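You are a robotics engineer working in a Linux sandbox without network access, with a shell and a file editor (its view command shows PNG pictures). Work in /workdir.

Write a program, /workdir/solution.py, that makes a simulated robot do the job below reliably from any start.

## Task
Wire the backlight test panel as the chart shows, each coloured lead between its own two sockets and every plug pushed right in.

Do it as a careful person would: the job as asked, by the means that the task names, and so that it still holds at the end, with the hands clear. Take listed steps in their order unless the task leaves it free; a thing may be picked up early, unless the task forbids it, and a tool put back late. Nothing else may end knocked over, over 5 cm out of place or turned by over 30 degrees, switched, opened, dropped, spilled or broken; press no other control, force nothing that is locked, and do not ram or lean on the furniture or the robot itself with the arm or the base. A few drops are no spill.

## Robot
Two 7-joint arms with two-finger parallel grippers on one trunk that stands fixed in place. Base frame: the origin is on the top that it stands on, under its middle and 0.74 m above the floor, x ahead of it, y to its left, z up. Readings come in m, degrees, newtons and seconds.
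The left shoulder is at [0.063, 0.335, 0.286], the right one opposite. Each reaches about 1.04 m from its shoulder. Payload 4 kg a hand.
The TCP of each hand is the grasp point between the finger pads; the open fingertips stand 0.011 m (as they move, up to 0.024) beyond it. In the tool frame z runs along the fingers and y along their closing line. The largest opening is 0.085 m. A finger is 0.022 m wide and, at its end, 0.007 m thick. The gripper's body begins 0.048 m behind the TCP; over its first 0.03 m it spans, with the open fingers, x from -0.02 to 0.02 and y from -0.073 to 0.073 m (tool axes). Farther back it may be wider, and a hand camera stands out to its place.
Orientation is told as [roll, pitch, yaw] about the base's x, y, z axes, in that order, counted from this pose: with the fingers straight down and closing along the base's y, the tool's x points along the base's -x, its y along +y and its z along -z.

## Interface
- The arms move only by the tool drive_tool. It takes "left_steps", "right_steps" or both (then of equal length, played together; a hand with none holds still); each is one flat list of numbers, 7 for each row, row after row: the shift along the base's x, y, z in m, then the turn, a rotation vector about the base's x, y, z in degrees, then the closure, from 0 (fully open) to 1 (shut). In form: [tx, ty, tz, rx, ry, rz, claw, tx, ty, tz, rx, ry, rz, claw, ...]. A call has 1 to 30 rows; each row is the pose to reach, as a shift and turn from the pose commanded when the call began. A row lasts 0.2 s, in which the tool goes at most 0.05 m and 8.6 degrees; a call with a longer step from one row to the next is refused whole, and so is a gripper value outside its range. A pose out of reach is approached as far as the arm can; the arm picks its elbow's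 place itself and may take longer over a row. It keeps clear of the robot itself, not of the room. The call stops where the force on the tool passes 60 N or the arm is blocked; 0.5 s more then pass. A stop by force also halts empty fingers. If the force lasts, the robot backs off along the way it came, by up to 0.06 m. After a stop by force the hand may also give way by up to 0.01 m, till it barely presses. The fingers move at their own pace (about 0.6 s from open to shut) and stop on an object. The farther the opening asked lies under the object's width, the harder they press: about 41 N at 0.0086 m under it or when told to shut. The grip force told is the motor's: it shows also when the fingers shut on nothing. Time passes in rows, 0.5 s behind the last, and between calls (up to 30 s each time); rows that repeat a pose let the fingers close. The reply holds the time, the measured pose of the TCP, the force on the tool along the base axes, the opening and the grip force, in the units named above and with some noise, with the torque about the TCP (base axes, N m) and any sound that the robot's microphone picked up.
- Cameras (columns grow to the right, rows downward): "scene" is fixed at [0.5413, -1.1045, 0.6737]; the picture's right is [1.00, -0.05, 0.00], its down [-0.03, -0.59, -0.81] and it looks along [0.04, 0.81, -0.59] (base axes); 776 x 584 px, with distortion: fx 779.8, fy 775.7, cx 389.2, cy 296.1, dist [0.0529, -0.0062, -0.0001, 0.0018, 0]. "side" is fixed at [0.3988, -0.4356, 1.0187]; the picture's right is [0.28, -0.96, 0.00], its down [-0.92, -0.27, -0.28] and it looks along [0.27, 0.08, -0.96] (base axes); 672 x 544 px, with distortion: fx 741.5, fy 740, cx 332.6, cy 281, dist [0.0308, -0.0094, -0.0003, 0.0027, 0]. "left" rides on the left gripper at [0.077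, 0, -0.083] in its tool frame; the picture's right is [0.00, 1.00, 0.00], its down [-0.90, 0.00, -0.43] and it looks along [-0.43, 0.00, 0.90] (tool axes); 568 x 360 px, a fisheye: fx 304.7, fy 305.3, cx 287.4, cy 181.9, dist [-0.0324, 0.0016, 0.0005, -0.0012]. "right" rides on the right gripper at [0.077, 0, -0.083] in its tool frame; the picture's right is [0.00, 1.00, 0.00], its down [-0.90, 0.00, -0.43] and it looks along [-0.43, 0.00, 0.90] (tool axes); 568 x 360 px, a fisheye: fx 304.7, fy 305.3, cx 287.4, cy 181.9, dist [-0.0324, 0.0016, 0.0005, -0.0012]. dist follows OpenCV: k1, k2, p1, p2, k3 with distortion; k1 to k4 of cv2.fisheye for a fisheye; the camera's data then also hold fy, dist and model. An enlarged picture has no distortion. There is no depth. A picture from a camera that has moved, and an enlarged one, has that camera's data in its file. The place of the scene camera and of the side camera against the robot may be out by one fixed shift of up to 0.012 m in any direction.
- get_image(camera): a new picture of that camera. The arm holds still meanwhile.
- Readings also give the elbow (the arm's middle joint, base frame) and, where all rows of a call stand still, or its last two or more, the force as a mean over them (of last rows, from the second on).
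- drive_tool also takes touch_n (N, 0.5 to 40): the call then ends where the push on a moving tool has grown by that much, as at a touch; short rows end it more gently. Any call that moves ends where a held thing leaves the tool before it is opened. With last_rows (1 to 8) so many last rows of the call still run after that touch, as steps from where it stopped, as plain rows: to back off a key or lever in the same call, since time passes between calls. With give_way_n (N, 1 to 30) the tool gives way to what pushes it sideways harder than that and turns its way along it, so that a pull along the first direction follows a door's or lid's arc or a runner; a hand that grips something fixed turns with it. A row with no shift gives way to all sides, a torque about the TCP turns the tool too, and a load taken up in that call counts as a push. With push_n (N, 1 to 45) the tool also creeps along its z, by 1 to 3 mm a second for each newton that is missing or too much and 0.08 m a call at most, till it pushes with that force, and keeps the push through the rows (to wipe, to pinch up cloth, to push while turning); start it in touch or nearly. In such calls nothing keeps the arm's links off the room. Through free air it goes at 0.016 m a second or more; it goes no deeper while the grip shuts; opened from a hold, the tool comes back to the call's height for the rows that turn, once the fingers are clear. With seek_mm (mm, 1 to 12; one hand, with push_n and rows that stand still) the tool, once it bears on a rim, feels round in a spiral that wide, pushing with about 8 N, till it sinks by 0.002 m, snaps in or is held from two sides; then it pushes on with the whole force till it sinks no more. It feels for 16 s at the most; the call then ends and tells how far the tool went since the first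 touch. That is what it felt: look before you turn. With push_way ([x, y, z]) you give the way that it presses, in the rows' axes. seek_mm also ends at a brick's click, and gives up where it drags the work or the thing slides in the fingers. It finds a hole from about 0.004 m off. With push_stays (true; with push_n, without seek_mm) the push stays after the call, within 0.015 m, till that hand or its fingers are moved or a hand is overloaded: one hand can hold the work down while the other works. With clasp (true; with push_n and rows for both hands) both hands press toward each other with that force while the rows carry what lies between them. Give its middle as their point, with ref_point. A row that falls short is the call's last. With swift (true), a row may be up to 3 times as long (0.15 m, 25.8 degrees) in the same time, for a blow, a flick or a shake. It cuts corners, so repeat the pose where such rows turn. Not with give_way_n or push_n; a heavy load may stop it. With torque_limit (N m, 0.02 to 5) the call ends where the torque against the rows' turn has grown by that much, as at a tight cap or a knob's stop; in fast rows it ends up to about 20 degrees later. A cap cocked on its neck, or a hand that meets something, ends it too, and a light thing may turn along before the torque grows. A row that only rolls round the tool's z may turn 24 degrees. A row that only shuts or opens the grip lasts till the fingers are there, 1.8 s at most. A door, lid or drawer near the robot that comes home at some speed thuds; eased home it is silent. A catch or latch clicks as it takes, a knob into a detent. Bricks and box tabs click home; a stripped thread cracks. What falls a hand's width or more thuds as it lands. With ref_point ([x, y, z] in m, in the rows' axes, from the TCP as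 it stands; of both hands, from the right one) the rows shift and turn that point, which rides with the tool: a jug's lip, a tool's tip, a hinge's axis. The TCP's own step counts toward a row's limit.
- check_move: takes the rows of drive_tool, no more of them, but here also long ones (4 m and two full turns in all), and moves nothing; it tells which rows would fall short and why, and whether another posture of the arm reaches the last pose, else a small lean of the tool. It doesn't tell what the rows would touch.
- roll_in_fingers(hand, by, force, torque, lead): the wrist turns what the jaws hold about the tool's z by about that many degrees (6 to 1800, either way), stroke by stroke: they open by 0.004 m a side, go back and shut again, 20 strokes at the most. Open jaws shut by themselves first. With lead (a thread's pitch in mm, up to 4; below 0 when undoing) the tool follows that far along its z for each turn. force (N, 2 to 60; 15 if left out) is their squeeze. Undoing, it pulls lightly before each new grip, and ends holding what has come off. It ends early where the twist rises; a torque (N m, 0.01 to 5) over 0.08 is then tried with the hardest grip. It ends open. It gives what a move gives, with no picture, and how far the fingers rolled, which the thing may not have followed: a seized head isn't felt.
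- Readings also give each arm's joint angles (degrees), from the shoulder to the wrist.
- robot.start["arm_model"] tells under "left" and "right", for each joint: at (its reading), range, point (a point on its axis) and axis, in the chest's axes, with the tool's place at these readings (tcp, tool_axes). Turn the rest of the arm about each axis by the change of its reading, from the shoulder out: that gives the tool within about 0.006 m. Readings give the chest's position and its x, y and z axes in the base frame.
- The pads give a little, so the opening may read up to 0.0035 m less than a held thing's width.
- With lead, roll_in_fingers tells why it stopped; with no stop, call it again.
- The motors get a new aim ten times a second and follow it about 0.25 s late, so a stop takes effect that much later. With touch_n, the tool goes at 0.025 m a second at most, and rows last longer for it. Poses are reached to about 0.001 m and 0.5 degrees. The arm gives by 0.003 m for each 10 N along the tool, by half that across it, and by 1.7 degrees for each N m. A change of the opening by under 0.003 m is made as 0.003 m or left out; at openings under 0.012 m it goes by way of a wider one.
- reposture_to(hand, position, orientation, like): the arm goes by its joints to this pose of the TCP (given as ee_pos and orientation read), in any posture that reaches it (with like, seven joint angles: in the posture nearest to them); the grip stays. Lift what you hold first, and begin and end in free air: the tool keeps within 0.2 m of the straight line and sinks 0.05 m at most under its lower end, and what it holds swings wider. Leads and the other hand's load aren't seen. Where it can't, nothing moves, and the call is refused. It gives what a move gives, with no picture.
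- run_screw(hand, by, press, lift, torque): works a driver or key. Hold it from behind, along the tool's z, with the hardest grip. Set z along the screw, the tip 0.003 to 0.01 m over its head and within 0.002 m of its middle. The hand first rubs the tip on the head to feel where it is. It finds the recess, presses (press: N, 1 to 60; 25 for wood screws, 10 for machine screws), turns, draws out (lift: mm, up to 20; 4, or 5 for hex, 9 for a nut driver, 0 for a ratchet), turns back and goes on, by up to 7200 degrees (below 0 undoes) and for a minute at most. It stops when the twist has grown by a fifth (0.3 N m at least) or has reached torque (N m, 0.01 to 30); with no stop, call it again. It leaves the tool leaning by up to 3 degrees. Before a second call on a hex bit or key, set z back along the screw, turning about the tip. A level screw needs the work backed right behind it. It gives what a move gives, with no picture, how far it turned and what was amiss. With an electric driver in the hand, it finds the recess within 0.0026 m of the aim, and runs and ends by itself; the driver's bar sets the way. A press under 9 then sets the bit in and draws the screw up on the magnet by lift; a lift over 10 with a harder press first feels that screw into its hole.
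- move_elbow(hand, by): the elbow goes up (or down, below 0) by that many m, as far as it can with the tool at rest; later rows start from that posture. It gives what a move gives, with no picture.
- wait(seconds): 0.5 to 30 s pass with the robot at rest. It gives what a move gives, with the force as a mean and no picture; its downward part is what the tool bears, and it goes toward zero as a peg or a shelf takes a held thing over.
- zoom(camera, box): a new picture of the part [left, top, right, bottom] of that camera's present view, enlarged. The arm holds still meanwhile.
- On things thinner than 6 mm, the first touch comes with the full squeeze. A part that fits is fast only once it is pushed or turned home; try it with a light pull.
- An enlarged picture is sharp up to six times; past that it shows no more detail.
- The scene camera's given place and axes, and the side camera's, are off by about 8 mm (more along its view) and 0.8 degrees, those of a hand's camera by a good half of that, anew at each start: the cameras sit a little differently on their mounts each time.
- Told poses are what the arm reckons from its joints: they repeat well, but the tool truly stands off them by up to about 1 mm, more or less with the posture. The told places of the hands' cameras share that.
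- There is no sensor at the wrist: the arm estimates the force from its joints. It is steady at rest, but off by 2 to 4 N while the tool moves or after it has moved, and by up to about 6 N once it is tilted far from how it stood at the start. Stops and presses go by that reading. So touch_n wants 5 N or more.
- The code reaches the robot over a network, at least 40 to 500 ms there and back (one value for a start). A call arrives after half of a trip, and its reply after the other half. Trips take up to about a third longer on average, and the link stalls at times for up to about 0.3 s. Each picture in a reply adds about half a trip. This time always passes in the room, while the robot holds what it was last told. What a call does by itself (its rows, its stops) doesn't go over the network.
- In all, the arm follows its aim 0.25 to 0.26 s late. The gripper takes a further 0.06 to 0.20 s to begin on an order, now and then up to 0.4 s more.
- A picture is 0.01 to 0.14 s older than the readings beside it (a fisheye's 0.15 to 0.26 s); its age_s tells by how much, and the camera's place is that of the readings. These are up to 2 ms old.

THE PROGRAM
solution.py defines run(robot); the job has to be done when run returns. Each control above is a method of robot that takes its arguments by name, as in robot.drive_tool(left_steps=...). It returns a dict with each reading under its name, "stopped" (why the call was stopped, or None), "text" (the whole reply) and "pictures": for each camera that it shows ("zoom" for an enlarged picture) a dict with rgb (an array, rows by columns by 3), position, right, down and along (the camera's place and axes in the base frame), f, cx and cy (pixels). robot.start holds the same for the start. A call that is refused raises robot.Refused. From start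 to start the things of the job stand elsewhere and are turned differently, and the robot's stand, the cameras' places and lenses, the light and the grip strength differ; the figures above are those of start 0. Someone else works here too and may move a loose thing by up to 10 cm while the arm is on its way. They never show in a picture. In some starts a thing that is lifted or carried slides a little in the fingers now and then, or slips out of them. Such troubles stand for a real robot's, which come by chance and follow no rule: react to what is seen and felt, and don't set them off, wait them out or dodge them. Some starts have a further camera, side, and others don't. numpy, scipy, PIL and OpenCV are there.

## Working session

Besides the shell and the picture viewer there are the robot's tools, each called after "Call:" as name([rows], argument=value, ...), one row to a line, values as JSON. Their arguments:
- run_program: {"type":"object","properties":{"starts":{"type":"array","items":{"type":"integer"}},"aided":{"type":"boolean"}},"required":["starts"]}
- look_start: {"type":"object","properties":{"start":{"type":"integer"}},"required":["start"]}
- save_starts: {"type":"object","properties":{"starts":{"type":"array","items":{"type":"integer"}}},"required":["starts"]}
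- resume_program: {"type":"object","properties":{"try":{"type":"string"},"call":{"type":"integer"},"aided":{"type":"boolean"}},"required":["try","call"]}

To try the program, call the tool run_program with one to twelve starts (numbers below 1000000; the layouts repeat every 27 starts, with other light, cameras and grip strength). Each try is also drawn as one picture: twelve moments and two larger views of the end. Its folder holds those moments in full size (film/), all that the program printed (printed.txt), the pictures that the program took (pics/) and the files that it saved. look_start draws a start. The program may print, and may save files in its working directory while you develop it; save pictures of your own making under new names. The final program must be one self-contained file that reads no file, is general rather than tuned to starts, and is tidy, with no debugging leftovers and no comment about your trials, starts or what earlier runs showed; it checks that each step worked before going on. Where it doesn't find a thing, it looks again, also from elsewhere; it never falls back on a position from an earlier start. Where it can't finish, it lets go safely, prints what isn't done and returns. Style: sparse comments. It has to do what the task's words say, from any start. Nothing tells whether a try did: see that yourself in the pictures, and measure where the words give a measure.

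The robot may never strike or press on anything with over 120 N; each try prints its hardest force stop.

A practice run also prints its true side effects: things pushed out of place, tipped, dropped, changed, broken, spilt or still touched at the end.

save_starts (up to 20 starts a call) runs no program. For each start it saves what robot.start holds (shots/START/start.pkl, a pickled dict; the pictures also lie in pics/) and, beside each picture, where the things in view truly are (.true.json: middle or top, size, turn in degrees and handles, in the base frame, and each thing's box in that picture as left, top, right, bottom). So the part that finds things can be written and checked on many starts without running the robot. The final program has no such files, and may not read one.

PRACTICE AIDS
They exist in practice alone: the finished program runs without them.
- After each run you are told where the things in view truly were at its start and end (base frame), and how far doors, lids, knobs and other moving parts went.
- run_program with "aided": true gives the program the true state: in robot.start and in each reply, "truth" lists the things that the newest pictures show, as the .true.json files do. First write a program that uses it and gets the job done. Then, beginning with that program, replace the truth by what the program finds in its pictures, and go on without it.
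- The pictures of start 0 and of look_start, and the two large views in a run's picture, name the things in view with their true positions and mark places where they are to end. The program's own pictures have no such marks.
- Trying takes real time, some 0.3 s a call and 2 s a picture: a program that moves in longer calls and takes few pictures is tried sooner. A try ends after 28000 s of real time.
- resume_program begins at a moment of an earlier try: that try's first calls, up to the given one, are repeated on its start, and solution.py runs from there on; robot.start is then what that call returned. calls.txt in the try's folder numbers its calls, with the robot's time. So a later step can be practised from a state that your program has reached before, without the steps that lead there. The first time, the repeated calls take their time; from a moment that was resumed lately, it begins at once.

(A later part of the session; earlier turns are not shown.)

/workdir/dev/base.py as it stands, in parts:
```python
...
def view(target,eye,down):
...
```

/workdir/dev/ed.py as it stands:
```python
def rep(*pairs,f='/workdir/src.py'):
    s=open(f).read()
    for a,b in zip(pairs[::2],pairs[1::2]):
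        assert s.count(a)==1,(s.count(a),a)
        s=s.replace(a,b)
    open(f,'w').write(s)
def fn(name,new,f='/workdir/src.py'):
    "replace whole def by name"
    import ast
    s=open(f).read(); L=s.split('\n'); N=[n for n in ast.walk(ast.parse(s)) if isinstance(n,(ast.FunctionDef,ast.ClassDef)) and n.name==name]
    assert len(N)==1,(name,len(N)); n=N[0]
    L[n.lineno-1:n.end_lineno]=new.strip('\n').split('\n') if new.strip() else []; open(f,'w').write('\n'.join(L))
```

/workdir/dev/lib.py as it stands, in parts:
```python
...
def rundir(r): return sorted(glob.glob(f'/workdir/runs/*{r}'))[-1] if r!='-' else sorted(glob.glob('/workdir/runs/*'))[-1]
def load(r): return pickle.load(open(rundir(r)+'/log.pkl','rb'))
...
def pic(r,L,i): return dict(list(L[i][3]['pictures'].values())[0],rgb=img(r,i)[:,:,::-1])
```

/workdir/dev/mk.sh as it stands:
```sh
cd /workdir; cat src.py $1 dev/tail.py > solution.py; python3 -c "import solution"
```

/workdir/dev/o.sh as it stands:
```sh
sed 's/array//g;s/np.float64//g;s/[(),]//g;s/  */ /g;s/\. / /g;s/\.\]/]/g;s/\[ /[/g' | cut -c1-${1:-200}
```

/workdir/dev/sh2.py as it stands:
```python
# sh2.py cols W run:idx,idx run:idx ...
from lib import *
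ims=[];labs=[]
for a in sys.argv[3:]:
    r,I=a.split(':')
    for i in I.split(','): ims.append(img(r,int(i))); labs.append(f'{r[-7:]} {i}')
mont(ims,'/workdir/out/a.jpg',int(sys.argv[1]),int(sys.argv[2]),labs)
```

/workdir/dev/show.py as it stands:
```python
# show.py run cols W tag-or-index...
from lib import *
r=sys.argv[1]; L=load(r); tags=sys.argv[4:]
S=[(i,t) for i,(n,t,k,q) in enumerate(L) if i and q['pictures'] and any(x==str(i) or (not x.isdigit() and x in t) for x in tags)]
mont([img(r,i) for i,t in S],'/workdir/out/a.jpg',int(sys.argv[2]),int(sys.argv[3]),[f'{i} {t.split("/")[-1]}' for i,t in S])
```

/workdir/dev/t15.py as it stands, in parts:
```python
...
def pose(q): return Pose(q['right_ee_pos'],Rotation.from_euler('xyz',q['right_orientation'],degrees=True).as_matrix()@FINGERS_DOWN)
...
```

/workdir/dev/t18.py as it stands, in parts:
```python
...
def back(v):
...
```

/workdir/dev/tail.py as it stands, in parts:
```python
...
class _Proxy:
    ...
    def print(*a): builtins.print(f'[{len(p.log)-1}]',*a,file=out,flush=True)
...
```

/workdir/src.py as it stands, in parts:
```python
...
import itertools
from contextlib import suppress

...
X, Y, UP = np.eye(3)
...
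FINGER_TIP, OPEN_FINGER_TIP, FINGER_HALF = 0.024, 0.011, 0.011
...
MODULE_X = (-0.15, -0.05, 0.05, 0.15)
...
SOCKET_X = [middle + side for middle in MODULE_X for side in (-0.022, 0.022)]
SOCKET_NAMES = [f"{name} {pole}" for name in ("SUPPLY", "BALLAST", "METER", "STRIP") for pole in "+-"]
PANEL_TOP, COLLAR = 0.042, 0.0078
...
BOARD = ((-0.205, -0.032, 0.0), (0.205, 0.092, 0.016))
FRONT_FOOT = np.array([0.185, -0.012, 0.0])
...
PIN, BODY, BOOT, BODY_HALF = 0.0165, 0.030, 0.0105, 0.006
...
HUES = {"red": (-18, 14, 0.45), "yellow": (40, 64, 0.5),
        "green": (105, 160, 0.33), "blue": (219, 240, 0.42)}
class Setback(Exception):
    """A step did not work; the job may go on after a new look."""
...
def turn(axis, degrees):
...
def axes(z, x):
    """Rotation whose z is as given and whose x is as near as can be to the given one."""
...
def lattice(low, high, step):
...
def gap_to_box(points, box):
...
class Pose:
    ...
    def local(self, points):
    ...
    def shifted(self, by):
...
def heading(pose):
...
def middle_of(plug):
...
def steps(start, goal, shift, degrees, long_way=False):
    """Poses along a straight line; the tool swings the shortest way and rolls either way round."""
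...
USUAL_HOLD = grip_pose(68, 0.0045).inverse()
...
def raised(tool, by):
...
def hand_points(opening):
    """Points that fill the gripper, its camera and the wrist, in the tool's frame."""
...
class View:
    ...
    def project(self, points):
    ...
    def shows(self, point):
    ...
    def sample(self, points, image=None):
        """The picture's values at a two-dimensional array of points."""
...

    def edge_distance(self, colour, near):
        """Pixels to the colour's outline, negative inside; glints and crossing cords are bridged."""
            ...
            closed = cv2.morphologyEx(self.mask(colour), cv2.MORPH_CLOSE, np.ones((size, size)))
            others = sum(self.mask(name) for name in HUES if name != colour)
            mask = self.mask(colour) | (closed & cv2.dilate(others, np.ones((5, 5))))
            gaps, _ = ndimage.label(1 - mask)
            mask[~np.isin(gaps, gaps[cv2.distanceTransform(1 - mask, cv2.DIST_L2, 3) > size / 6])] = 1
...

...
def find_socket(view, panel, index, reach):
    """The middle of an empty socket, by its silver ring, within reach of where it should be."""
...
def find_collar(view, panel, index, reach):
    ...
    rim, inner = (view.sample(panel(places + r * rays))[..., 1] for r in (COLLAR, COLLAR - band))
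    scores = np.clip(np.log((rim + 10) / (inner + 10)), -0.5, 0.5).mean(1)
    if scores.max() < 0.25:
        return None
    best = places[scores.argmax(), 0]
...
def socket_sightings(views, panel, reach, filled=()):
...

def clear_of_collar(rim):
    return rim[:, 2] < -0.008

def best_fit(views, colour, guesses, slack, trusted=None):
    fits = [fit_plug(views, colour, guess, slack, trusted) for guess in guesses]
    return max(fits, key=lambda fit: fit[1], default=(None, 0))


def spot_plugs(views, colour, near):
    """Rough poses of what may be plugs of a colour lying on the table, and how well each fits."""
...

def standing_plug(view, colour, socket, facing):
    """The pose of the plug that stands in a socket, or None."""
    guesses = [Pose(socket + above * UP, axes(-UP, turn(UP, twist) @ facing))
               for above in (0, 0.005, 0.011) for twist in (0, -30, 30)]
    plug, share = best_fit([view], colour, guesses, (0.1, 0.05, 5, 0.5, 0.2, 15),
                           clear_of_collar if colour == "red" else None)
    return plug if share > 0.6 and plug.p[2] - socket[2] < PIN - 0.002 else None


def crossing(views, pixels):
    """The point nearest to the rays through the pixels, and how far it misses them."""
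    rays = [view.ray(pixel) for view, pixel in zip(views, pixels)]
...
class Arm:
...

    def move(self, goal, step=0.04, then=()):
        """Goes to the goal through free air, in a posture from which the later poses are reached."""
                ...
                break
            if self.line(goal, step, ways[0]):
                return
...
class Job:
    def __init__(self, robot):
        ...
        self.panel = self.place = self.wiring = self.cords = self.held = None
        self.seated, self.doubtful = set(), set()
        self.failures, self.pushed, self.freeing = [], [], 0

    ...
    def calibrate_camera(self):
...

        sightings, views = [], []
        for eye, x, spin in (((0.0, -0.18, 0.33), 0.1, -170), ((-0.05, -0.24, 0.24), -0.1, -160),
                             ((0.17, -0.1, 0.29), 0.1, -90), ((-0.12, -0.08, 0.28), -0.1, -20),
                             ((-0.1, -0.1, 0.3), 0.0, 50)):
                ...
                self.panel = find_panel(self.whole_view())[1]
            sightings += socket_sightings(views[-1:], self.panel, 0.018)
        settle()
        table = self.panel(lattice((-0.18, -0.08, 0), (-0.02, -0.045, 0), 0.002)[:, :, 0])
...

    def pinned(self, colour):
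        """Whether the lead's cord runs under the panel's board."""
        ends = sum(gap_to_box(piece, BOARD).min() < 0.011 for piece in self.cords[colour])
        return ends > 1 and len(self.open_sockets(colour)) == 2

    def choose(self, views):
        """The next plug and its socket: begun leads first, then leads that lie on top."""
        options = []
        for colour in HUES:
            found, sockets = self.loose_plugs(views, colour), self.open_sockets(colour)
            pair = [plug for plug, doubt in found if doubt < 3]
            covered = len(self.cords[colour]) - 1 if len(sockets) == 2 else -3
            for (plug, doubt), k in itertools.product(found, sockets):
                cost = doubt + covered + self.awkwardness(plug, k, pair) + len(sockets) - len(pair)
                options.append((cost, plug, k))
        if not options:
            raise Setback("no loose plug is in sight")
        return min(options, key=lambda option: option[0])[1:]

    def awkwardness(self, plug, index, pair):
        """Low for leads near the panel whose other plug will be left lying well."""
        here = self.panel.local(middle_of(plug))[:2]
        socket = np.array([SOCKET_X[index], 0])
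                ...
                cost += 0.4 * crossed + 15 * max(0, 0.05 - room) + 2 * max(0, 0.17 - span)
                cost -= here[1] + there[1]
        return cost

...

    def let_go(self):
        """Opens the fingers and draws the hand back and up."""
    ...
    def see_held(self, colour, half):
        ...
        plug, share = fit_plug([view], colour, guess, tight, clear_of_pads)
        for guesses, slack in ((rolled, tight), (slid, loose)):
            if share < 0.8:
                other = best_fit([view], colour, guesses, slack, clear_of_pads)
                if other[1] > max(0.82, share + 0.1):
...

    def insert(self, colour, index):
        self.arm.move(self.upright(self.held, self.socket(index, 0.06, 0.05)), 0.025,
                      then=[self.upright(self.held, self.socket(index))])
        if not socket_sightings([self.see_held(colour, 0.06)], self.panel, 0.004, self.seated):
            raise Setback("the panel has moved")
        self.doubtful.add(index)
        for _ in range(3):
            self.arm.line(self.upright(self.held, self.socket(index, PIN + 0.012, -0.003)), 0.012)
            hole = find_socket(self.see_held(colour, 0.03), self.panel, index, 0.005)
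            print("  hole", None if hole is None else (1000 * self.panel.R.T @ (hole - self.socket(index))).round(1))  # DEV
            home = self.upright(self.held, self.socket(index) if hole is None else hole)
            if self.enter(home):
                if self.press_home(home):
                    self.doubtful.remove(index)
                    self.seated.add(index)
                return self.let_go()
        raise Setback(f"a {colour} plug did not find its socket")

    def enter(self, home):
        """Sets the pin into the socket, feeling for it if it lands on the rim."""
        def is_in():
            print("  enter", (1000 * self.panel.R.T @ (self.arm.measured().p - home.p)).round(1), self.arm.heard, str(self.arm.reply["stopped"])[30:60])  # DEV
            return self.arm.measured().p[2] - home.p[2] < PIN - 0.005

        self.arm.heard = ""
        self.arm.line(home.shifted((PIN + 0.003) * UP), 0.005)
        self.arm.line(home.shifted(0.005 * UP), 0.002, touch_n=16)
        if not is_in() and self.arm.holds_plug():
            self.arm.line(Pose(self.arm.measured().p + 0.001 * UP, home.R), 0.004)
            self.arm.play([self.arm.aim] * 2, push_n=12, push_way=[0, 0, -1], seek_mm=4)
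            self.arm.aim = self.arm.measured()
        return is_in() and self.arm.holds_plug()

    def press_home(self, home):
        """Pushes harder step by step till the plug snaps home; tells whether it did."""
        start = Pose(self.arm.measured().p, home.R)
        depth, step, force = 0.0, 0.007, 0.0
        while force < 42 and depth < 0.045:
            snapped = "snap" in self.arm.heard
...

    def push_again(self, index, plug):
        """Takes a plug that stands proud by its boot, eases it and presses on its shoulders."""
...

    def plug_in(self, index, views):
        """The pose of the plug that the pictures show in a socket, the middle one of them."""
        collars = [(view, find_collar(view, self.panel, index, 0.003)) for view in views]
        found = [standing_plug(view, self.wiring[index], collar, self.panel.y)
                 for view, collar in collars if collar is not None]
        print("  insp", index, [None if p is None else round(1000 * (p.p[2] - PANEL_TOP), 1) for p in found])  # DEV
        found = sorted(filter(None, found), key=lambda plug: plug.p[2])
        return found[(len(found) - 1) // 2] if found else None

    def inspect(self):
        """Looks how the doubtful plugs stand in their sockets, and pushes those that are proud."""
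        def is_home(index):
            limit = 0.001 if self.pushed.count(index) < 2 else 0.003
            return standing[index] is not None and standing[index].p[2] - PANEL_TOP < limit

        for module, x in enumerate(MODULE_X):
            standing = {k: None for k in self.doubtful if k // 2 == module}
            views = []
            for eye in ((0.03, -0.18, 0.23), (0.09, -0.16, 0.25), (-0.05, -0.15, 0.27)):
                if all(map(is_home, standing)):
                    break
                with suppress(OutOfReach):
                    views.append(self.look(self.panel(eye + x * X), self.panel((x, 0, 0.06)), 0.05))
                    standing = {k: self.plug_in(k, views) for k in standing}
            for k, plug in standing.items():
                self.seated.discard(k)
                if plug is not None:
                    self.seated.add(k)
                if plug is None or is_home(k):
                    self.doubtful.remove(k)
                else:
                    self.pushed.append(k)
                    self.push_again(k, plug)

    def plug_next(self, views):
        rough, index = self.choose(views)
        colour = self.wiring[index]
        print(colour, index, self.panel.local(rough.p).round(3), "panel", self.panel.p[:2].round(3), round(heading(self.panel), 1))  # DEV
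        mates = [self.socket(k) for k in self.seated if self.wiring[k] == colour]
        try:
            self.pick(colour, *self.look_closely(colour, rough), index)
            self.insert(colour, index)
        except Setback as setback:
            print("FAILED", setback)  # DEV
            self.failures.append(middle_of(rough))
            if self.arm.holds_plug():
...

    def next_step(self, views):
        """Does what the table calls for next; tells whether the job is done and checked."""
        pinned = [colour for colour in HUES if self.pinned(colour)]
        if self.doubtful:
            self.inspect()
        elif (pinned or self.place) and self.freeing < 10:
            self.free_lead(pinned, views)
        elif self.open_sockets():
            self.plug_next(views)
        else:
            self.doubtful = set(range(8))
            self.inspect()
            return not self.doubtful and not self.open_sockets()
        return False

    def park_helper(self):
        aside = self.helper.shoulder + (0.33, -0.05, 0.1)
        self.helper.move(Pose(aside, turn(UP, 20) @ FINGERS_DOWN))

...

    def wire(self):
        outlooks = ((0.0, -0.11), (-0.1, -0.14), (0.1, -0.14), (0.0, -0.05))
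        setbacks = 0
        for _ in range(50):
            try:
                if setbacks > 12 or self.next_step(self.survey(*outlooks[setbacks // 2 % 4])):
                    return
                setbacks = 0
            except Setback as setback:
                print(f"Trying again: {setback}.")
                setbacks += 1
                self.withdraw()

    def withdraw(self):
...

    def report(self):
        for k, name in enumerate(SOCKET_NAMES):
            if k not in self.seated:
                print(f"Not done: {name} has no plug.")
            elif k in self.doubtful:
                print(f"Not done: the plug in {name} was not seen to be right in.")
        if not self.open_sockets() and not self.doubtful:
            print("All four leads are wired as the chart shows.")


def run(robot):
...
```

View /workdir/out/a.jpg

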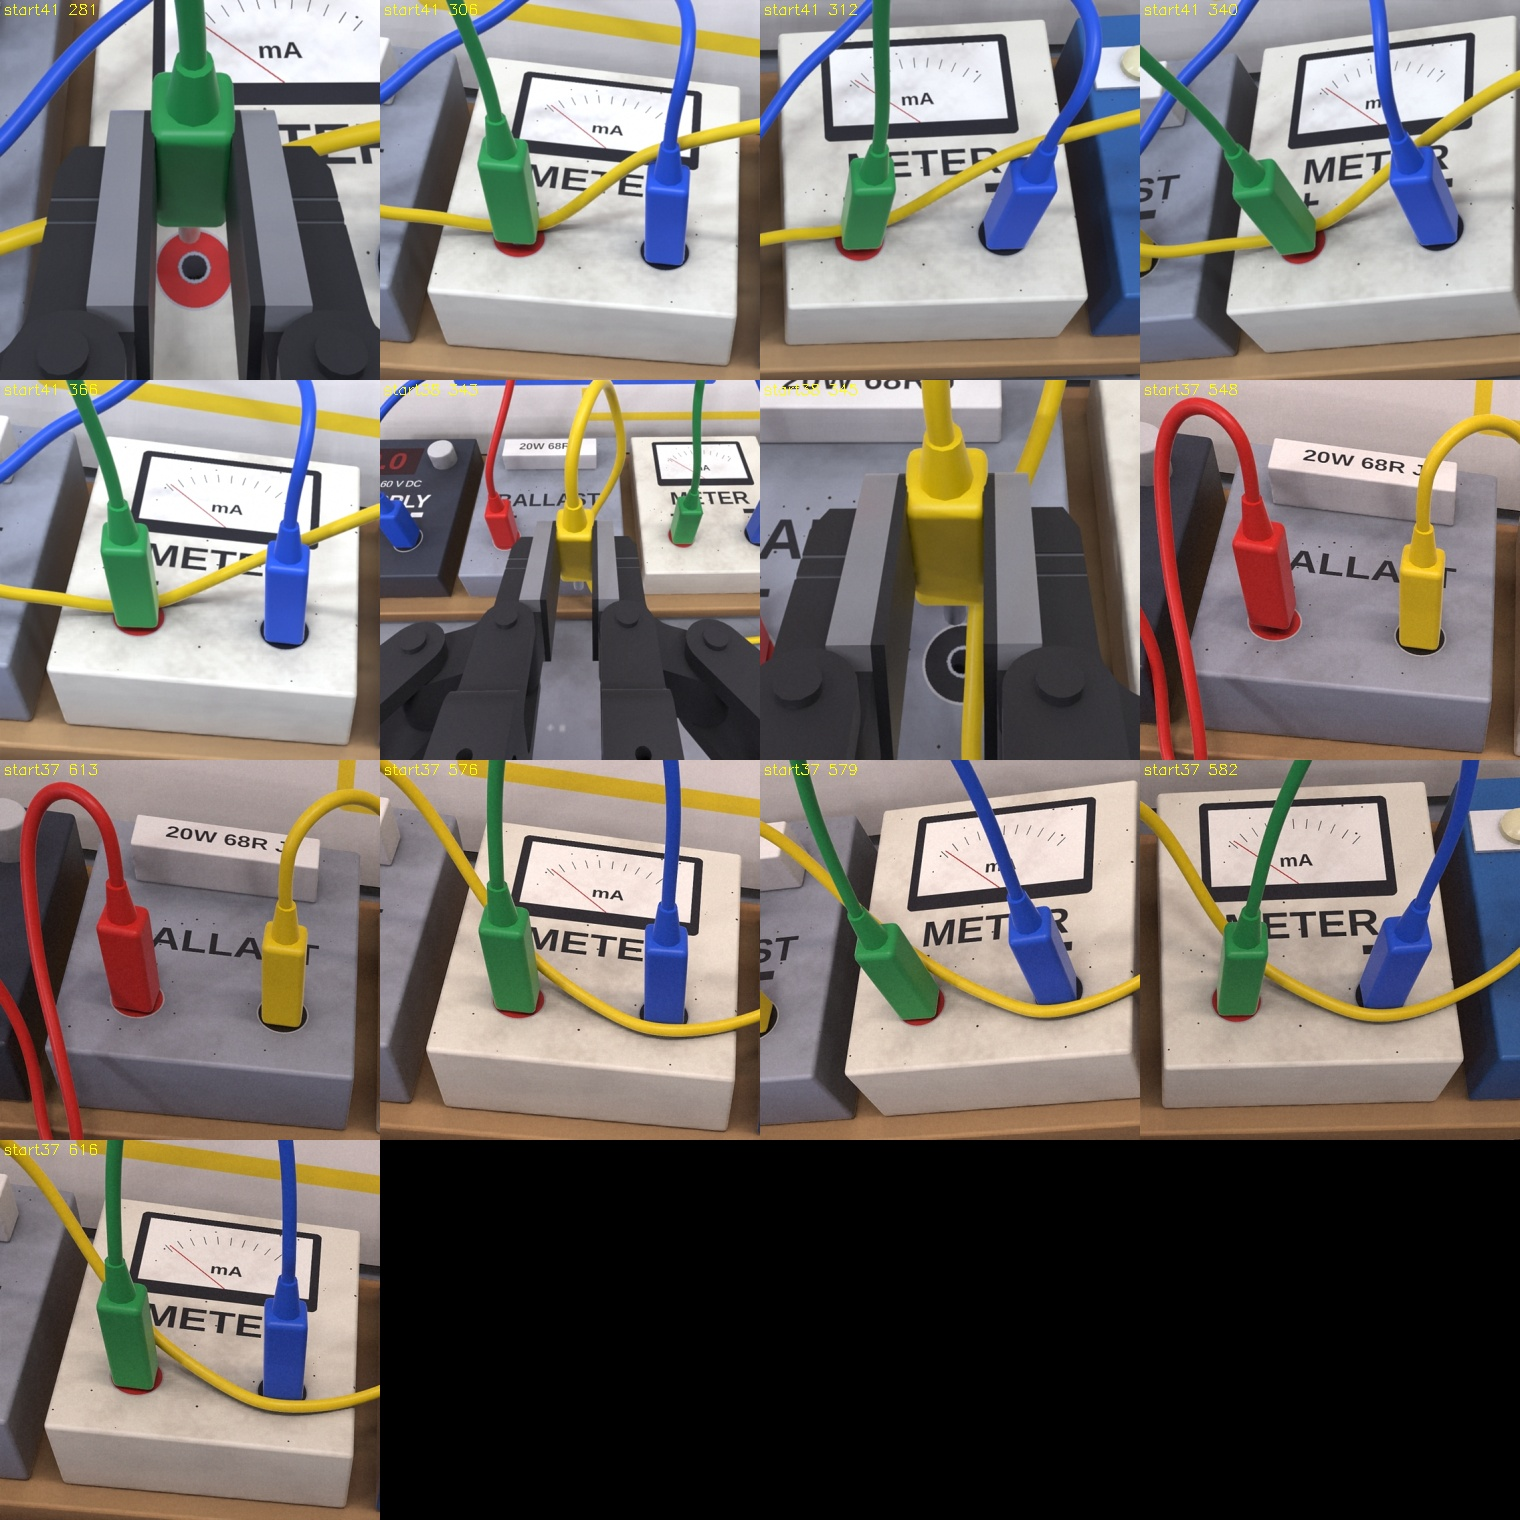

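```bash
cd /workdir/dev; cp ../src.py src_v5.py
cat > e_.py <<'E'
from ed import *
rep('''            sightings += socket_sightings(views[-1:], self.panel, 0.018)
''','''            sightings += max((socket_sightings(views[-1:], self.panel @ Pose(shift), 0.016)
                              for shift in shifts), key=len)
''','''        sightings, views = [], []
''','''        sightings, views = [], []
        shifts = lattice((-0.02, -0.02, 0), (0.02, 0.02, 0), 0.02).reshape(-1, 3)
''',
'''        for guesses, slack in ((rolled, tight), (slid, loose)):
            if share < 0.8:
''','''        for guesses, slack, poor in ((rolled, tight, 0.8), (slid, loose, 0.62)):
            if share < poor:
''',
'self.failures, self.pushed, self.freeing = [], [], 0','self.failures, self.redone, self.untangled = [], [], set()\n        self.freeing = self.setbacks = 0')
fn('pinned','''    def pinned(self, colour):
        """Whether the lead's cord runs under a corner of the panel's board."""
        ends = [piece[gap_to_box(piece, BOARD) < 0.011] for piece in self.cords[colour]]
        ends = [abs(end[:, 0]).max() for end in ends if len(end)]
        return len(ends) > 1 and max(ends) > FRONT_FOOT[0] - 0.02 and not self.seated
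''')
fn('choose','''    def choose(self, views):
        """The next plug and its socket: of a begun lead, else of one on top and near the panel."""
        leads = []
        for colour in HUES:
            found, sockets = self.loose_plugs(views, colour), self.open_sockets(colour)
            pair = [plug for plug, doubt in found if doubt < 3]
            options = [(doubt + self.awkwardness(plug, k, pair), doubt, plug, k)
                       for (plug, doubt), k in itertools.product(found, sockets)]
            if options:
                _, doubt, plug, k = min(options, key=lambda option: option[0])
                covered = len(self.cords[colour]) - 1 if len(sockets) == 2 else -3
                away = -sum(self.panel.local(middle_of(end))[1] for end in pair)
                leads.append((doubt + covered + 2 * away + 2 * (len(sockets) - len(pair)), plug, k))
        if not leads:
            raise Setback("no loose plug is in sight")
        return min(leads, key=lambda lead: lead[0])[1:]
''')
rep('"""Low for leads near the panel whose other plug will be left lying well."""','"""Low where the lead\'s other plug will be left lying well."""','                cost -= here[1] + there[1]\n','')
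fn('insert','''    def insert(self, colour, index):
        self.arm.move(self.upright(self.held, self.socket(index, 0.06, 0.05)), 0.025,
                      then=[self.upright(self.held, self.socket(index))])
        if not socket_sightings([self.see_held(colour, 0.06)], self.panel, 0.004, self.seated):
            raise Setback("the panel has moved")
        self.seat(colour, index)

    def seat(self, colour, index):
        self.doubtful.add(index)
        for attempt in range(3):
            home, in_sight = self.aim_at(colour, index)
            if attempt or index in self.redone or not in_sight:
                self.sweep(home)
                home, _ = self.aim_at(colour, index)
            if self.enter(home):
                self.press_home(home)
                self.seated.add(index)
                return self.let_go()
        raise Setback(f"a {colour} plug did not find its socket")

    def aim_at(self, colour, index):
        """Hovers over the socket; gives the pose that seats the plug, and whether the hole shows."""
        self.arm.line(self.upright(self.held, self.socket(index, PIN + 0.012, -0.003)), 0.012)
        hole = find_socket(self.see_held(colour, 0.03), self.panel, index, 0.005)
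        print("  hole", None if hole is None else (1000 * self.panel.R.T @ (hole - self.socket(index))).round(1))  # DEV
        return self.upright(self.held, self.socket(index) if hole is None else hole), hole is not None

    def sweep(self, home):
        """Brushes cords away from the socket with the pin, so that none is trapped under the plug."""
        middle, hand = home.shifted((PIN + 0.001) * UP), hand_points(2 * BODY_HALF)
        path = steps(self.arm.aim, middle, 0.004, 5)
        for bearing in range(0, 360, 90):
            way = turn(UP, bearing) @ self.panel.y
            stroke = steps(middle, middle.shifted(0.02 * way), 0.004, 5)
            stroke = [middle] + [pose for pose in stroke if self.room_for(pose(hand)) > -0.002]
            path += stroke + stroke[::-1]
        self.arm.play(path)
''')
fn('push_again','''    def close_on(self, tool):
        """Comes in from the front and shuts the fingers on a standing plug."""
        self.arm.set_opening(0.022)
        self.arm.move(tool.shifted(0.05 * UP - 0.08 * tool.z), then=[tool])
        self.arm.line(tool.shifted(-0.04 * tool.z))
        self.arm.line(tool, 0.008)
        self.arm.grip(0)
        self.arm.heard = ""

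    def push_again(self, plug):
        """Takes a plug that has not snapped in by its boot, and presses on its shoulders."""
        tool = self.upright(USUAL_HOLD, plug.p)
        corner = plug((0, 0, -BODY - 0.002)) + 0.002 * self.panel.y
        tool = tool.shifted(corner - tool((-FINGER_HALF, 0, FINGER_TIP)))
        self.close_on(tool)
        self.press_home(tool.shifted((PANEL_TOP - plug.p[2]) * UP))
        self.let_go()

    def pull_out(self, index, place):
        tool = self.upright(USUAL_HOLD, place)
        self.doubtful.add(index)
        self.close_on(tool)
        self.arm.line(Pose(tool.p + 0.028 * UP, turn(self.panel.x, 1) @ tool.R), 0.003)
        print("  pull", self.arm.reading("contact_force"), self.arm.reading("opening"), self.arm.heard)  # DEV
        if self.arm.reading("contact_force")[2] < -10 or not self.arm.holds_plug():
            self.arm.line(tool.shifted(0.004 * UP), 0.003)
            self.let_go()
            raise Setback(f"the plug in {SOCKET_NAMES[index]} did not come out")
        self.held = USUAL_HOLD
        self.seated.discard(index)
        self.doubtful.discard(index)
''')
fn('inspect','''    def inspect(self):
        """Looks how the doubtful plugs stand in their sockets, and sees to those that are proud."""
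        def is_home(index):
            return standing[index] is not None and standing[index].p[2] - PANEL_TOP < 0.001

        for module, x in enumerate(MODULE_X):
            standing = {k: None for k in self.doubtful if k // 2 == module}
            views = []
            for eye in ((0.03, -0.18, 0.23), (0.09, -0.16, 0.25), (-0.05, -0.15, 0.27)):
                if all(map(is_home, standing)):
                    break
                with suppress(OutOfReach):
                    views.append(self.look(self.panel(eye + x * X), self.panel((x, 0, 0.06)), 0.05))
                    standing = {k: self.plug_in(k, views) for k in standing}
            for k, plug in standing.items():
                self.doubtful.remove(k)
                self.proud.discard(k)
                if plug is None:
                    self.seated.discard(k)
                    continue
                self.seated.add(k)
                if not is_home(k):
                    self.proud.add(k)
                    if self.redone.count(k) < 4:
                        return self.reseat(k, plug)

    def reseat(self, index, plug):
        """A plug that has snapped in and still stands proud has a cord under it."""
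        self.redone.append(index)
        self.doubtful.add(index)
        if plug.p[2] - PANEL_TOP > 0.0045 and self.redone.count(index) % 2:
            return self.push_again(plug)
        with self.carrying(self.wiring[index]):
            self.pull_out(index, plug.p)
            self.seat(self.wiring[index], index)
''')
rep('self.seated, self.doubtful = set(), set()','self.seated, self.doubtful, self.proud = set(), set(), set()','from contextlib import suppress','from contextlib import contextmanager, suppress')
fn('plug_next','''    @contextmanager
    def carrying(self, colour):
        """Lays the plug on the table if a step fails while it is held."""
        try:
            yield
        except Setback:
            if self.arm.holds_plug():
                mates = [self.socket(k) for k in self.seated if self.wiring[k] == colour]
                lying = [self.panel(piece.mean(0)) for piece in self.cords[colour]]
                self.put_down(colour, (mates + lying + [self.panel.p])[0])
            raise

    def plug_next(self, views):
        rough, index = self.choose(views)
        colour = self.wiring[index]
        print(colour, index, self.panel.local(rough.p).round(3), "panel", self.panel.p[:2].round(3), round(heading(self.panel), 1))  # DEV
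        covered = len(self.cords[colour]) > 1 and len(self.open_sockets(colour)) == 2
        self.failures.append(middle_of(rough))
        with self.carrying(colour):
            self.pick(colour, *self.look_closely(colour, rough), index)
            if covered and colour not in self.untangled:
                self.untangled.add(colour)
                self.lay_out(colour, index)
            else:
                self.insert(colour, index)
        self.failures.pop()
        self.inspect()

    def start_over(self, index):
        """Fetches a plug that can't be had by the other end of its lead."""
        print("start over", index)  # DEV
        with self.carrying(self.wiring[index]):
            self.pull_out(index, self.socket(index))
            self.lay_out(self.wiring[index], index)
''')
rep('''    def let_go(self):''','''    def lay_out(self, colour, index):
        """Lifts the lead by the held plug till it hangs free, and lays it along the open table."""
        ends = [SOCKET_X[k] for k in range(8) if self.wiring[k] == colour]
        side = np.sign(SOCKET_X[index] - np.mean(ends))
        landing = self.panel((0.7 * np.mean(ends) - 0.11 * side, -0.12, 0))
        if not self.arm.line(raised(self.arm.aim, 0.12), 0.01, touch_n=8):
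            raise Setback(f"the {colour} lead is caught")
        for tool in self.free_spots(colour, landing, self.held)[:8]:
            high = tool.shifted(0.7 * (landing - tool.p) * (1, 1, 0) + 0.36 * UP)
            with suppress(OutOfReach):
                self.arm.move(high, 0.01, then=[tool], touch_n=10)
                self.arm.line(raised(tool, 0.03), 0.012)
                self.arm.line(tool, 0.005, touch_n=6)
                return self.let_go()
        raise Setback(f"there is no room for the {colour} lead")

    def let_go(self):''',
'def move(self, goal, step=0.04, then=()):','def move(self, goal, step=0.04, then=(), **options):','self.line(goal, step, ways[0]):','self.line(goal, step, ways[0], **options):')
fn('next_step','''    def next_step(self, views):
        """Does what the table calls for next; tells whether nothing is left to do."""
        pinned = [colour for colour in HUES if self.pinned(colour)]
        lone = [k for k in self.seated if self.open_sockets(self.wiring[k])]
        if self.doubtful:
            self.inspect()
        elif (pinned or self.place) and self.freeing < 10:
            self.free_lead(pinned, views)
        elif lone and self.setbacks % 3 == 2:
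            self.start_over(lone[0])
        elif self.open_sockets():
            self.plug_next(views)
        else:
            self.doubtful = set(range(8))
            self.inspect()
            return not self.doubtful and not self.open_sockets()
        return False
''')
fn('wire','''    def wire(self):
        outlooks = ((0.0, -0.11), (-0.1, -0.14), (0.1, -0.14), (0.0, -0.05))
        for _ in range(60):
            try:
                if self.setbacks > 12 or self.next_step(self.survey(*outlooks[self.setbacks % 4])):
                    return
                self.setbacks = 0
            except Setback as setback:
                print(f"Trying again: {setback}.")
                self.setbacks += 1
                self.withdraw()
''')
rep('elif k in self.doubtful:','elif k in self.doubtful | self.proud:','if not self.open_sockets() and not self.doubtful:\n            print','if not self.open_sockets() and not self.doubtful | self.proud:\n            print')
E
python3 e_.py
cat > t20.py <<'E'
from t18 import *
from multiprocessing import Pool
def one(d):
    out=[]
    d=d.split('/')[-1]; L=load(d); S=pickle.load(open(rundir(d)+'/states.pkl','rb'))
    for i,(n,t,k,q) in enumerate(L):
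        if n=='zoom' and 'inspect/look' in t:
            st=back(S[i-1]); view=View(pic(d,L,i),st['mount_error'],st['white']); P=st['panel']
            m=np.argmin([np.linalg.norm(view.project(P((x,0,.06)))-284) for x in MODULE_X])
            for k in (2*m,2*m+1):
                T=[x for x in q.get('truth',[]) if 'plug' in x['name'] and np.linalg.norm(P.local(x['centre'])-(SOCKET_X[k],0,.056))<.008]
                if not T: continue
                c=find_collar(view,P,k,.003); p=None if c is None else standing_plug(view,st['wiring'][k],c,P.y)
                out.append((d[-7:],i,int(k),np.nan if p is None else round(1000*(p.p[2]-PANEL_TOP),1),round(1000*(T[0]['centre'][2]-.054)),None if c is None else (1000*(P.local(c)-(SOCKET_X[k],0,0)))[:2].round(1)))
    return out
R=sum(Pool(4).map(one,[d for r in sys.argv[1:] for d in glob.glob(f'/workdir/runs/{r}*')]),[])
e=np.array([r[3]-r[4] for r in R]); print(len(e),np.nanmean(e),np.nanstd(e))
for r in R:
    if not abs(r[3]-r[4]+.15)<.95: print(*r)
E
nproc; python3 t20.py 015 021 026 | sh o.sh
```

```text
2
166 -0.09056603773584906 0.6252337880058744
start51 643 4 0.9 0 [1 -1]
start28 359 2 nan 0 None
start28 362 2 nan 0 None
start40 137 0 6.8 8 [0.4 0.1]
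start40 140 0 nan 8 [0.1 0.3]
start40 143 0 5.7 8 [-1 0.8]
start40 337 5 -1.8 0 [0.3 2.2]
start39 305 4 nan 0 None
start37 576 5 1.2 0 [0.8 0.3]
start37 579 5 3.9 0 [0.9 -2.9]
start37 582 5 nan 0 [0.3 -2.8]
start37 616 5 1.4 0 [0.5 0.6]
start37 619 5 -2.1 0 [0.3 3 ]
start37 632 5 1.5 0 [0.2 0.6]
start37 635 5 nan 0 [0.8 -2.4]
start37 638 5 nan 0 [-0.2 -2.4]
start37 669 5 1.7 0 [0.3 0 ]
start37 682 5 1.6 0 [0.4 1 ]
start43 295 5 -2.2 0 [0.6 2.7]
```

```bash
cd /workdir/dev; cat > e_.py <<'E'
from ed import *
rep('''    def edge_distance(self, colour, near):''','''    def other_leads(self, colour):
        return cv2.dilate(sum(self.mask(name) for name in HUES if name != colour), np.ones((5, 5)))

    def edge_distance(self, colour, near):''',
'''            others = sum(self.mask(name) for name in HUES if name != colour)
            mask = self.mask(colour) | (closed & cv2.dilate(others, np.ones((5, 5))))
''','''            mask = self.mask(colour) | (closed & self.other_leads(colour))
''',
'''    scores = np.clip(np.log((rim + 10) / (inner + 10)), -0.5, 0.5).mean(1)
    if scores.max() < 0.25:
''','''    hidden = view.sample(panel(places + COLLAR * rays), view.other_leads("red")) > 0
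    scores = np.where(hidden, 0.1, np.clip(np.log((rim + 10) / (inner + 10)), -0.5, 0.5)).mean(1)
    if scores.max() < 0.25:
''')
fn('standing_plug','''def standing_plug(view, colour, socket, facing):
    """The pose of the plug that stands in a socket, or None."""
    def in_sight(rim):
        crossed = view.sample(guesses[0](rim)[None], view.other_leads(colour))[0] > 0
        return ~crossed & (rim[:, 2] < (-0.008 if colour == "red" else 1))

    guesses = [Pose(socket + above * UP, axes(-UP, turn(UP, twist) @ facing))
               for above in (0, 0.005, 0.011) for twist in (0, -30, 30)]
    plug, share = best_fit([view], colour, guesses, (0.1, 0.05, 5, 0.5, 0.2, 15), in_sight)
    return plug if share > 0.6 and plug.p[2] - socket[2] < PIN - 0.002 else None
''')
fn('clear_of_collar','')
rep('\n\n\n\n\ndef best_fit','\n\n\ndef best_fit')
E
python3 e_.py; time python3 t20.py 015 021 026 | sh o.sh; python3 sh2.py 5 320 021_start28:359 026_start39:305 026_start40:140,337 026_start43:295
```

```text
166 -0.2825 0.36116997383503524
start28 359 2 nan 0 None
start28 362 2 nan 0 None
start40 137 0 6.8 8 [0.4 0.1]
start40 140 0 nan 8 [0.1 0.3]
start40 143 0 5.7 8 [-1 0.8]
start39 308 5 nan 0 None
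start37 579 5 1.3 0 [1 -2.9]
start37 582 5 nan 0 [0.3 -2.8]
start37 635 5 -2.0 0 [0.9 -2.4]
start37 638 5 nan 0 [-0.3 -2.5]
real	0m18.321s
user	0m30.346s
sys	0m2.296s
```

View /workdir/out/a.jpg

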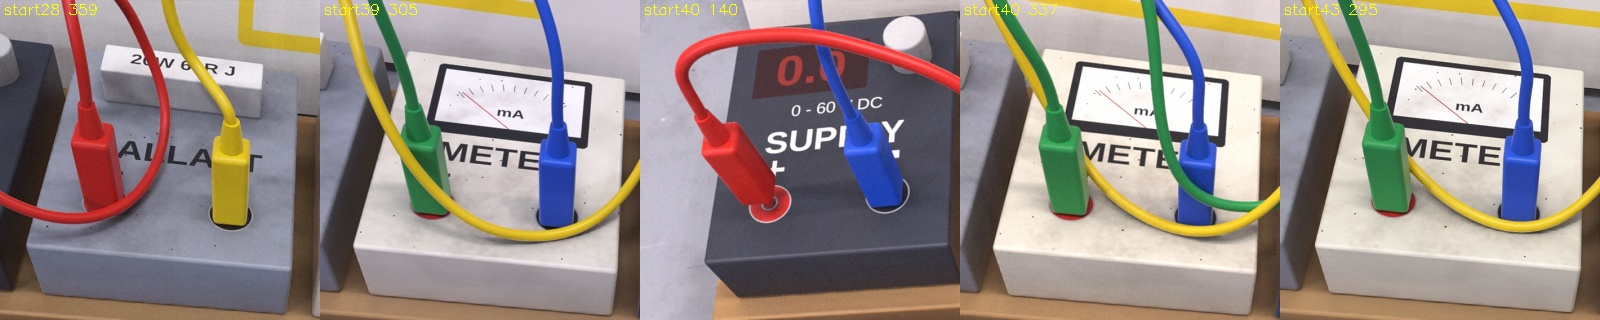

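```bash
cd /workdir/dev; cat > e_.py <<'E'
from ed import *
rep('''    if scores.max() < 0.25:
''','''    scores -= 0.1 * np.sum((places[:, 0] - spot) ** 2, axis=1) / reach ** 2
    if scores.max() < 0.23:
''','''                self.proud.discard(k)
                if plug is None:
                    self.seated.discard(k)
                    continue
                self.seated.add(k)
                if not is_home(k):
                    self.proud.add(k)
                    if self.redone.count(k) < 4:
                        return self.reseat(k, plug)
''','''                if plug is not None:
                    self.seated.add(k)
                    if is_home(k):
                        self.confirmed.add(k)
                    else:
                        self.confirmed.discard(k)
                        if self.redone.count(k) < 4:
                            return self.reseat(k, plug)
                elif any(find_socket(view, self.panel, k, 0.004) is not None for view in views):
                    self.seated.discard(k)
''','self.seated, self.doubtful, self.proud = ','self.seated, self.doubtful, self.confirmed = ',
'''    def seat(self, colour, index):
        self.doubtful.add(index)
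''','''    def seat(self, colour, index):
        self.doubtful.add(index)
        self.confirmed.discard(index)
''')
fn('plug_in','''    def plug_in(self, index, views):
        """The pose of the plug that the pictures show in a socket, the middle one of them."""
        found = []
        for view in views:
            collar = find_collar(view, self.panel, index, 0.003)
            socket = self.socket(index) if collar is None else collar
            found.append(standing_plug(view, self.wiring[index], socket, self.panel.y))
        print("  insp", index, [None if p is None else round(1000 * (p.p[2] - PANEL_TOP), 1) for p in found])  # DEV
        found = sorted(filter(None, found), key=lambda plug: plug.p[2])
        return found[(len(found) - 1) // 2] if found else None
''')
fn('report','''    def report(self):
        done = self.seated & self.confirmed - self.doubtful
        for k, name in enumerate(SOCKET_NAMES):
            if k not in self.seated:
                print(f"Not done: {name} has no plug.")
            elif k not in done:
                print(f"Not done: the plug in {name} was not seen to be right in.")
        if len(done) == len(SOCKET_NAMES):
            print("All four leads are wired as the chart shows.")
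''')
E
python3 e_.py; sed -i "s/p=None if c is None else standing_plug(view,st\['wiring'\]\[k\],c,P.y)/p=standing_plug(view,st['wiring'][k],P((SOCKET_X[k],0,PANEL_TOP)) if c is None else c,P.y)/" t20.py; python3 t20.py 015 021 026 | sh o.sh
cat > h3.py <<'E'
def go(job):
    for k,v in dict(redone=[],untangled=set(),setbacks=0,confirmed=set()).items(): job.__dict__.setdefault(k,v)
    job.doubtful|=set(DOUBT)
    def snap(name):
        f=getattr(Job,name)
        def g(self,*a,**k):
            r=f(self,*a,**k); job.robot.get_image(camera='scene'); return r
        setattr(Job,name,g)
    _mv=Arm.move
    def mv(self,*a,**k):
        try: _mv(self,*a,**k)
        finally:
            if 'touch_n' in k: job.robot.get_image(camera='scene')
    Arm.move=mv
    job.wire(); job.report()
E
(echo "DOUBT=[3]"; cat h3.py) > h_.py; python3 res.py 026_start38 357 /workdir/dev/h_.py
```

```text
166 -0.2950920245398773 0.3148285502799283
start28 359 2 nan 0 None
start28 362 2 -1.1 0 None
start40 137 0 6.8 8 [0.4 0.1]
start40 140 0 nan 8 [0.1 0.3]
start40 143 0 5.8 8 [-1 0.8]
start37 638 5 nan 0 [-0.2 -2.4]
```

Call:
resume_program(try="026_start38", call=357, aided=true)

```text
start 38: the program ran to its end; ended at 696 s after 97 calls; force stops 0; side effects: none; picture: runs/027_start38/film.png
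truly, at the start (base frame, m): red patch lead middle [0.513, -0.414, 0.003]; red banana plug middle [0.391, -0.284, 0.006], turned 119.0 degrees; red banana plug middle [0.635, -0.545, 0.006], turned 124.0 degrees; yellow patch lead middle [0.609, -0.355, 0.003]; yellow banana plug middle [0.483, -0.229, 0.006], turned 153.0 degrees; yellow banana plug middle [0.734, -0.482, 0.006], turned 160.0 degrees; green patch lead middle [0.504, -0.517, 0.003]; green banana plug middle [0.373, -0.396, 0.006], turned 123.0 degrees; green banana plug middle [0.634, -0.639, 0.006], turned 119.0 degrees; blue patch lead middle [0.652, -0.452, 0.003]; blue banana plug middle [0.519, -0.332, 0.006], turned 162.0 degrees; blue banana plug middle [0.784, -0.572, 0.006], turned 170.0 degrees
truly, at the end (base frame, m): red patch lead middle [0.646, -0.268, 0.138]; red banana plug middle [0.575, -0.242, 0.054], turned 48.0 degrees; red banana plug middle [0.646, -0.313, 0.054], turned 135.0 degrees; yellow patch lead middle [0.726, -0.384, 0.077]; yellow banana plug middle [0.677, -0.344, 0.054], turned 46.0 degrees; yellow banana plug middle [0.787, -0.454, 0.054], turned -44.0 degrees; green patch lead middle [0.762, -0.41, 0.137]; green banana plug middle [0.716, -0.384, 0.054], turned 134.0 degrees; green banana plug middle [0.818, -0.486, 0.054], turned -135.0 degrees; blue patch lead middle [0.697, -0.328, 0.131]; blue banana plug middle [0.606, -0.274, 0.054], turned 45.0 degrees; blue banana plug middle [0.747, -0.415, 0.054], turned -135.0 degrees; green lithium cell middle [0.906, -0.725, 0.038], turned -70.0 degrees; green lithium cell middle [0.937, -0.694, 0.038], turned -33.0 degrees; green lithium cell middle [0.931, -0.75, 0.038], turned -46.0 degrees; green lithium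 cell middle [0.962, -0.719, 0.038], turned -59.0 degrees
```

```bash
cd /workdir/dev; python3 rep.py 027 | sh o.sh; python3 show.py 027_start38 6 280 mv inspect/look aim_at
```

```text
== 027_start38
 i3[3.4] i3[3.43.5] i3[3.43.52.7]
 [19] pull [-0.9 2.5 -1.3] 0.0121 pop
<nohole>0mm17N 48:y6-1mm17N
 [97] All four leads are wired as the chart shows.
```

View /workdir/out/a.jpg

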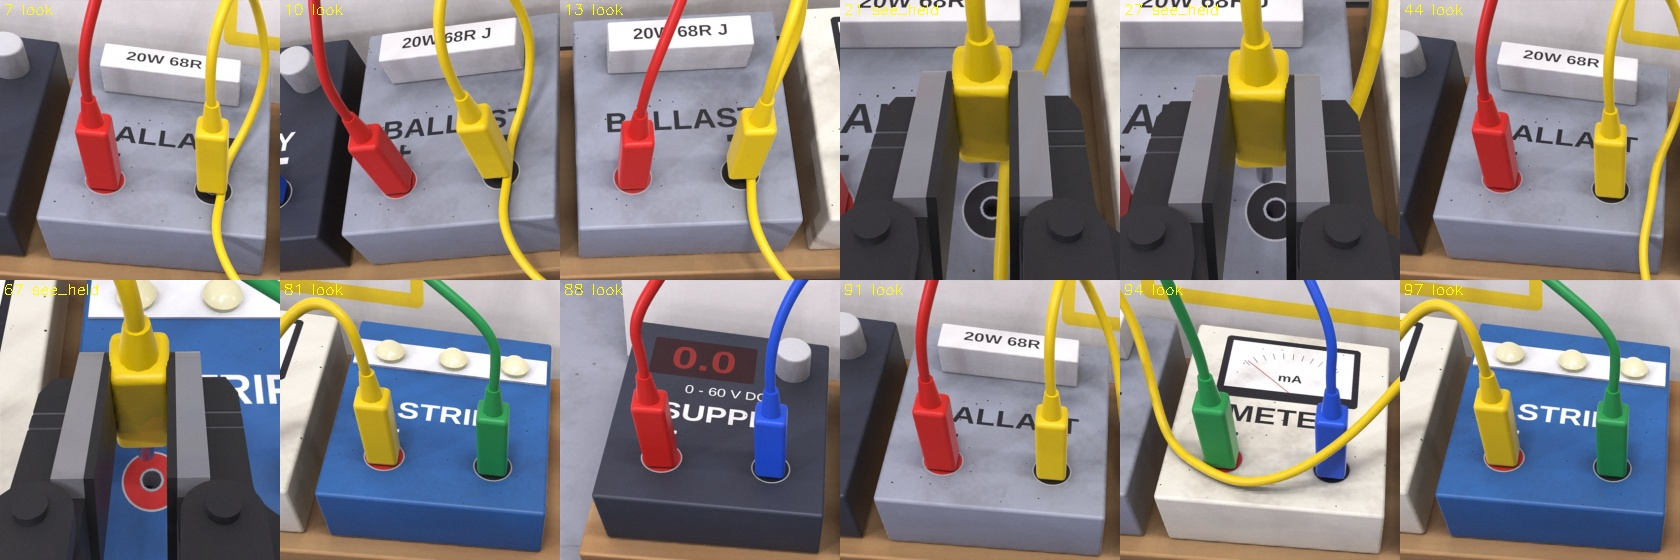

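```bash
cd /workdir/dev; (echo "DOUBT=[]"; cat h3.py) > h_.py; python3 res.py 026_start36 530 /workdir/dev/h_.py
```

```text
(no output)
```

Call:
resume_program(try="026_start36", call=530, aided=true)

```text
start 36: the program ran to its end; ended at 1645 s after 629 calls; force stops 0; side effects: none; picture: runs/028_start36/film.png
truly, at the start (base frame, m): red patch lead middle [0.589, -0.406, 0.003]; red banana plug middle [0.461, -0.299, 0.006], turned -24.0 degrees; red banana plug middle [0.696, -0.542, 0.006], turned -20.0 degrees; yellow patch lead middle [0.585, -0.291, 0.003]; yellow banana plug middle [0.458, -0.182, 0.006], turned 43.0 degrees; yellow banana plug middle [0.703, -0.405, 0.006], turned 47.0 degrees; green patch lead middle [0.515, -0.331, 0.003]; green banana plug middle [0.403, -0.195, 0.006], turned 64.0 degrees; green banana plug middle [0.639, -0.454, 0.006], turned -40.0 degrees; blue patch lead middle [0.565, -0.28, 0.004]; blue banana plug middle [0.474, -0.126, 0.006], turned 77.0 degrees; blue banana plug middle [0.66, -0.432, 0.006], turned 143.0 degrees
truly, at the end (base frame, m): red patch lead middle [0.624, -0.243, 0.088]; red banana plug middle [0.563, -0.17, 0.054], turned 38.0 degrees; red banana plug middle [0.632, -0.241, 0.054], turned -137.0 degrees; yellow patch lead middle [0.726, -0.303, 0.14]; yellow banana plug middle [0.663, -0.273, 0.054], turned 137.0 degrees; yellow banana plug middle [0.772, -0.384, 0.054], turned -142.0 degrees; green patch lead middle [0.716, -0.343, 0.091]; green banana plug middle [0.803, -0.415, 0.054], turned 169.0 degrees; green banana plug middle [0.702, -0.313, 0.054], turned 22.0 degrees; blue patch lead middle [0.684, -0.268, 0.131]; blue banana plug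 middle [0.593, -0.201, 0.054], turned 44.0 degrees; blue banana plug middle [0.733, -0.344, 0.054], turned -135.0 degrees; green lithium cell middle [0.906, -0.654, 0.038], turned -70.0 degrees; green lithium cell middle [0.937, -0.623, 0.038], turned -33.0 degrees; green lithium cell middle [0.931, -0.68, 0.038], turned -46.0 degrees; backlight test panel middle [0.704, -0.272, 0.028], turned -46.0 degrees
solution.py:55: RuntimeWarning: invalid value encountered in divide
  return np.asarray(v, float) / np.linalg.norm(v)
```

```bash
cd /workdir/dev; python3 rep.py 028 | sh o.sh; python3 show.py 028_start36 6 280 mv survey
```

```text
== 028_start36
 4:g7
 [13] Trying again: there is no room to grip a green plug.
 17:g7
 [23] Trying again: there is no room to grip a green plug.
 [27] start over 4
 [33] pull [-0.1 -2.1 0.4] 0.0121 pop
 [66] Trying again: there is no room for the green lead.
 70:g4
 [116] Trying again: there is no room for the green lead.
 120:g4
 [126] Trying again: there is no room to grip a green plug.
 130:g7-0mm17N 166:g4
 [178] Trying again: a green plug is not where it was seen.
 182:g4
 [188] Trying again: there is no room to grip a green plug.
 [192] start over 7
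 [198] pull [0.5 -2.8 -0.7] 0.0121 pop
 213:g4
 [223] Trying again: a green plug has moved.
 230:g71mm15N 266:g4
 [276] Trying again: a green plug has moved.
 283:g4
 [295] Trying again: there is no room to grip a green plug.
 [299] start over 7
 [305] pull [0 -2.4 -0.8] 0.0121 pop
 320:g40mm16N 355:g7
 [361] Trying again: there is no room to grip a green plug.
 365:g7
 [377] Trying again: the fingers missed a green plug.
 [384] start over 4
 [390] pull [-0.6 -3.3 -0.5] 0.0121 pop
 [423] Trying again: there is no room for the green lead.
 427:g4-0mm16N 462:g7
 [474] Trying again: the fingers missed a green plug.
 481:g7
 [496] Trying again: a move ended early: stopped in row 6 right hand: the held thing left the tool; the commanded pose is now the measured one.
 [500] start over 4
 [506] pull [0 -2.4 -0.4] 0.0121 pop
 [539] Trying again: there is no room for the green lead.
 543:g4<slid 1.0 2mm 22d><slid 1.0 1mm 23d>0mm19N 578:g7<slid 1.0 1mm 29d><slid 1.0 1mm 29d>-0mm14N i2[1.3] i2[1.30.2] i3[-0.2-0.2]
 [629] All four leads are wired as the chart shows.
```

View /workdir/out/a.jpg

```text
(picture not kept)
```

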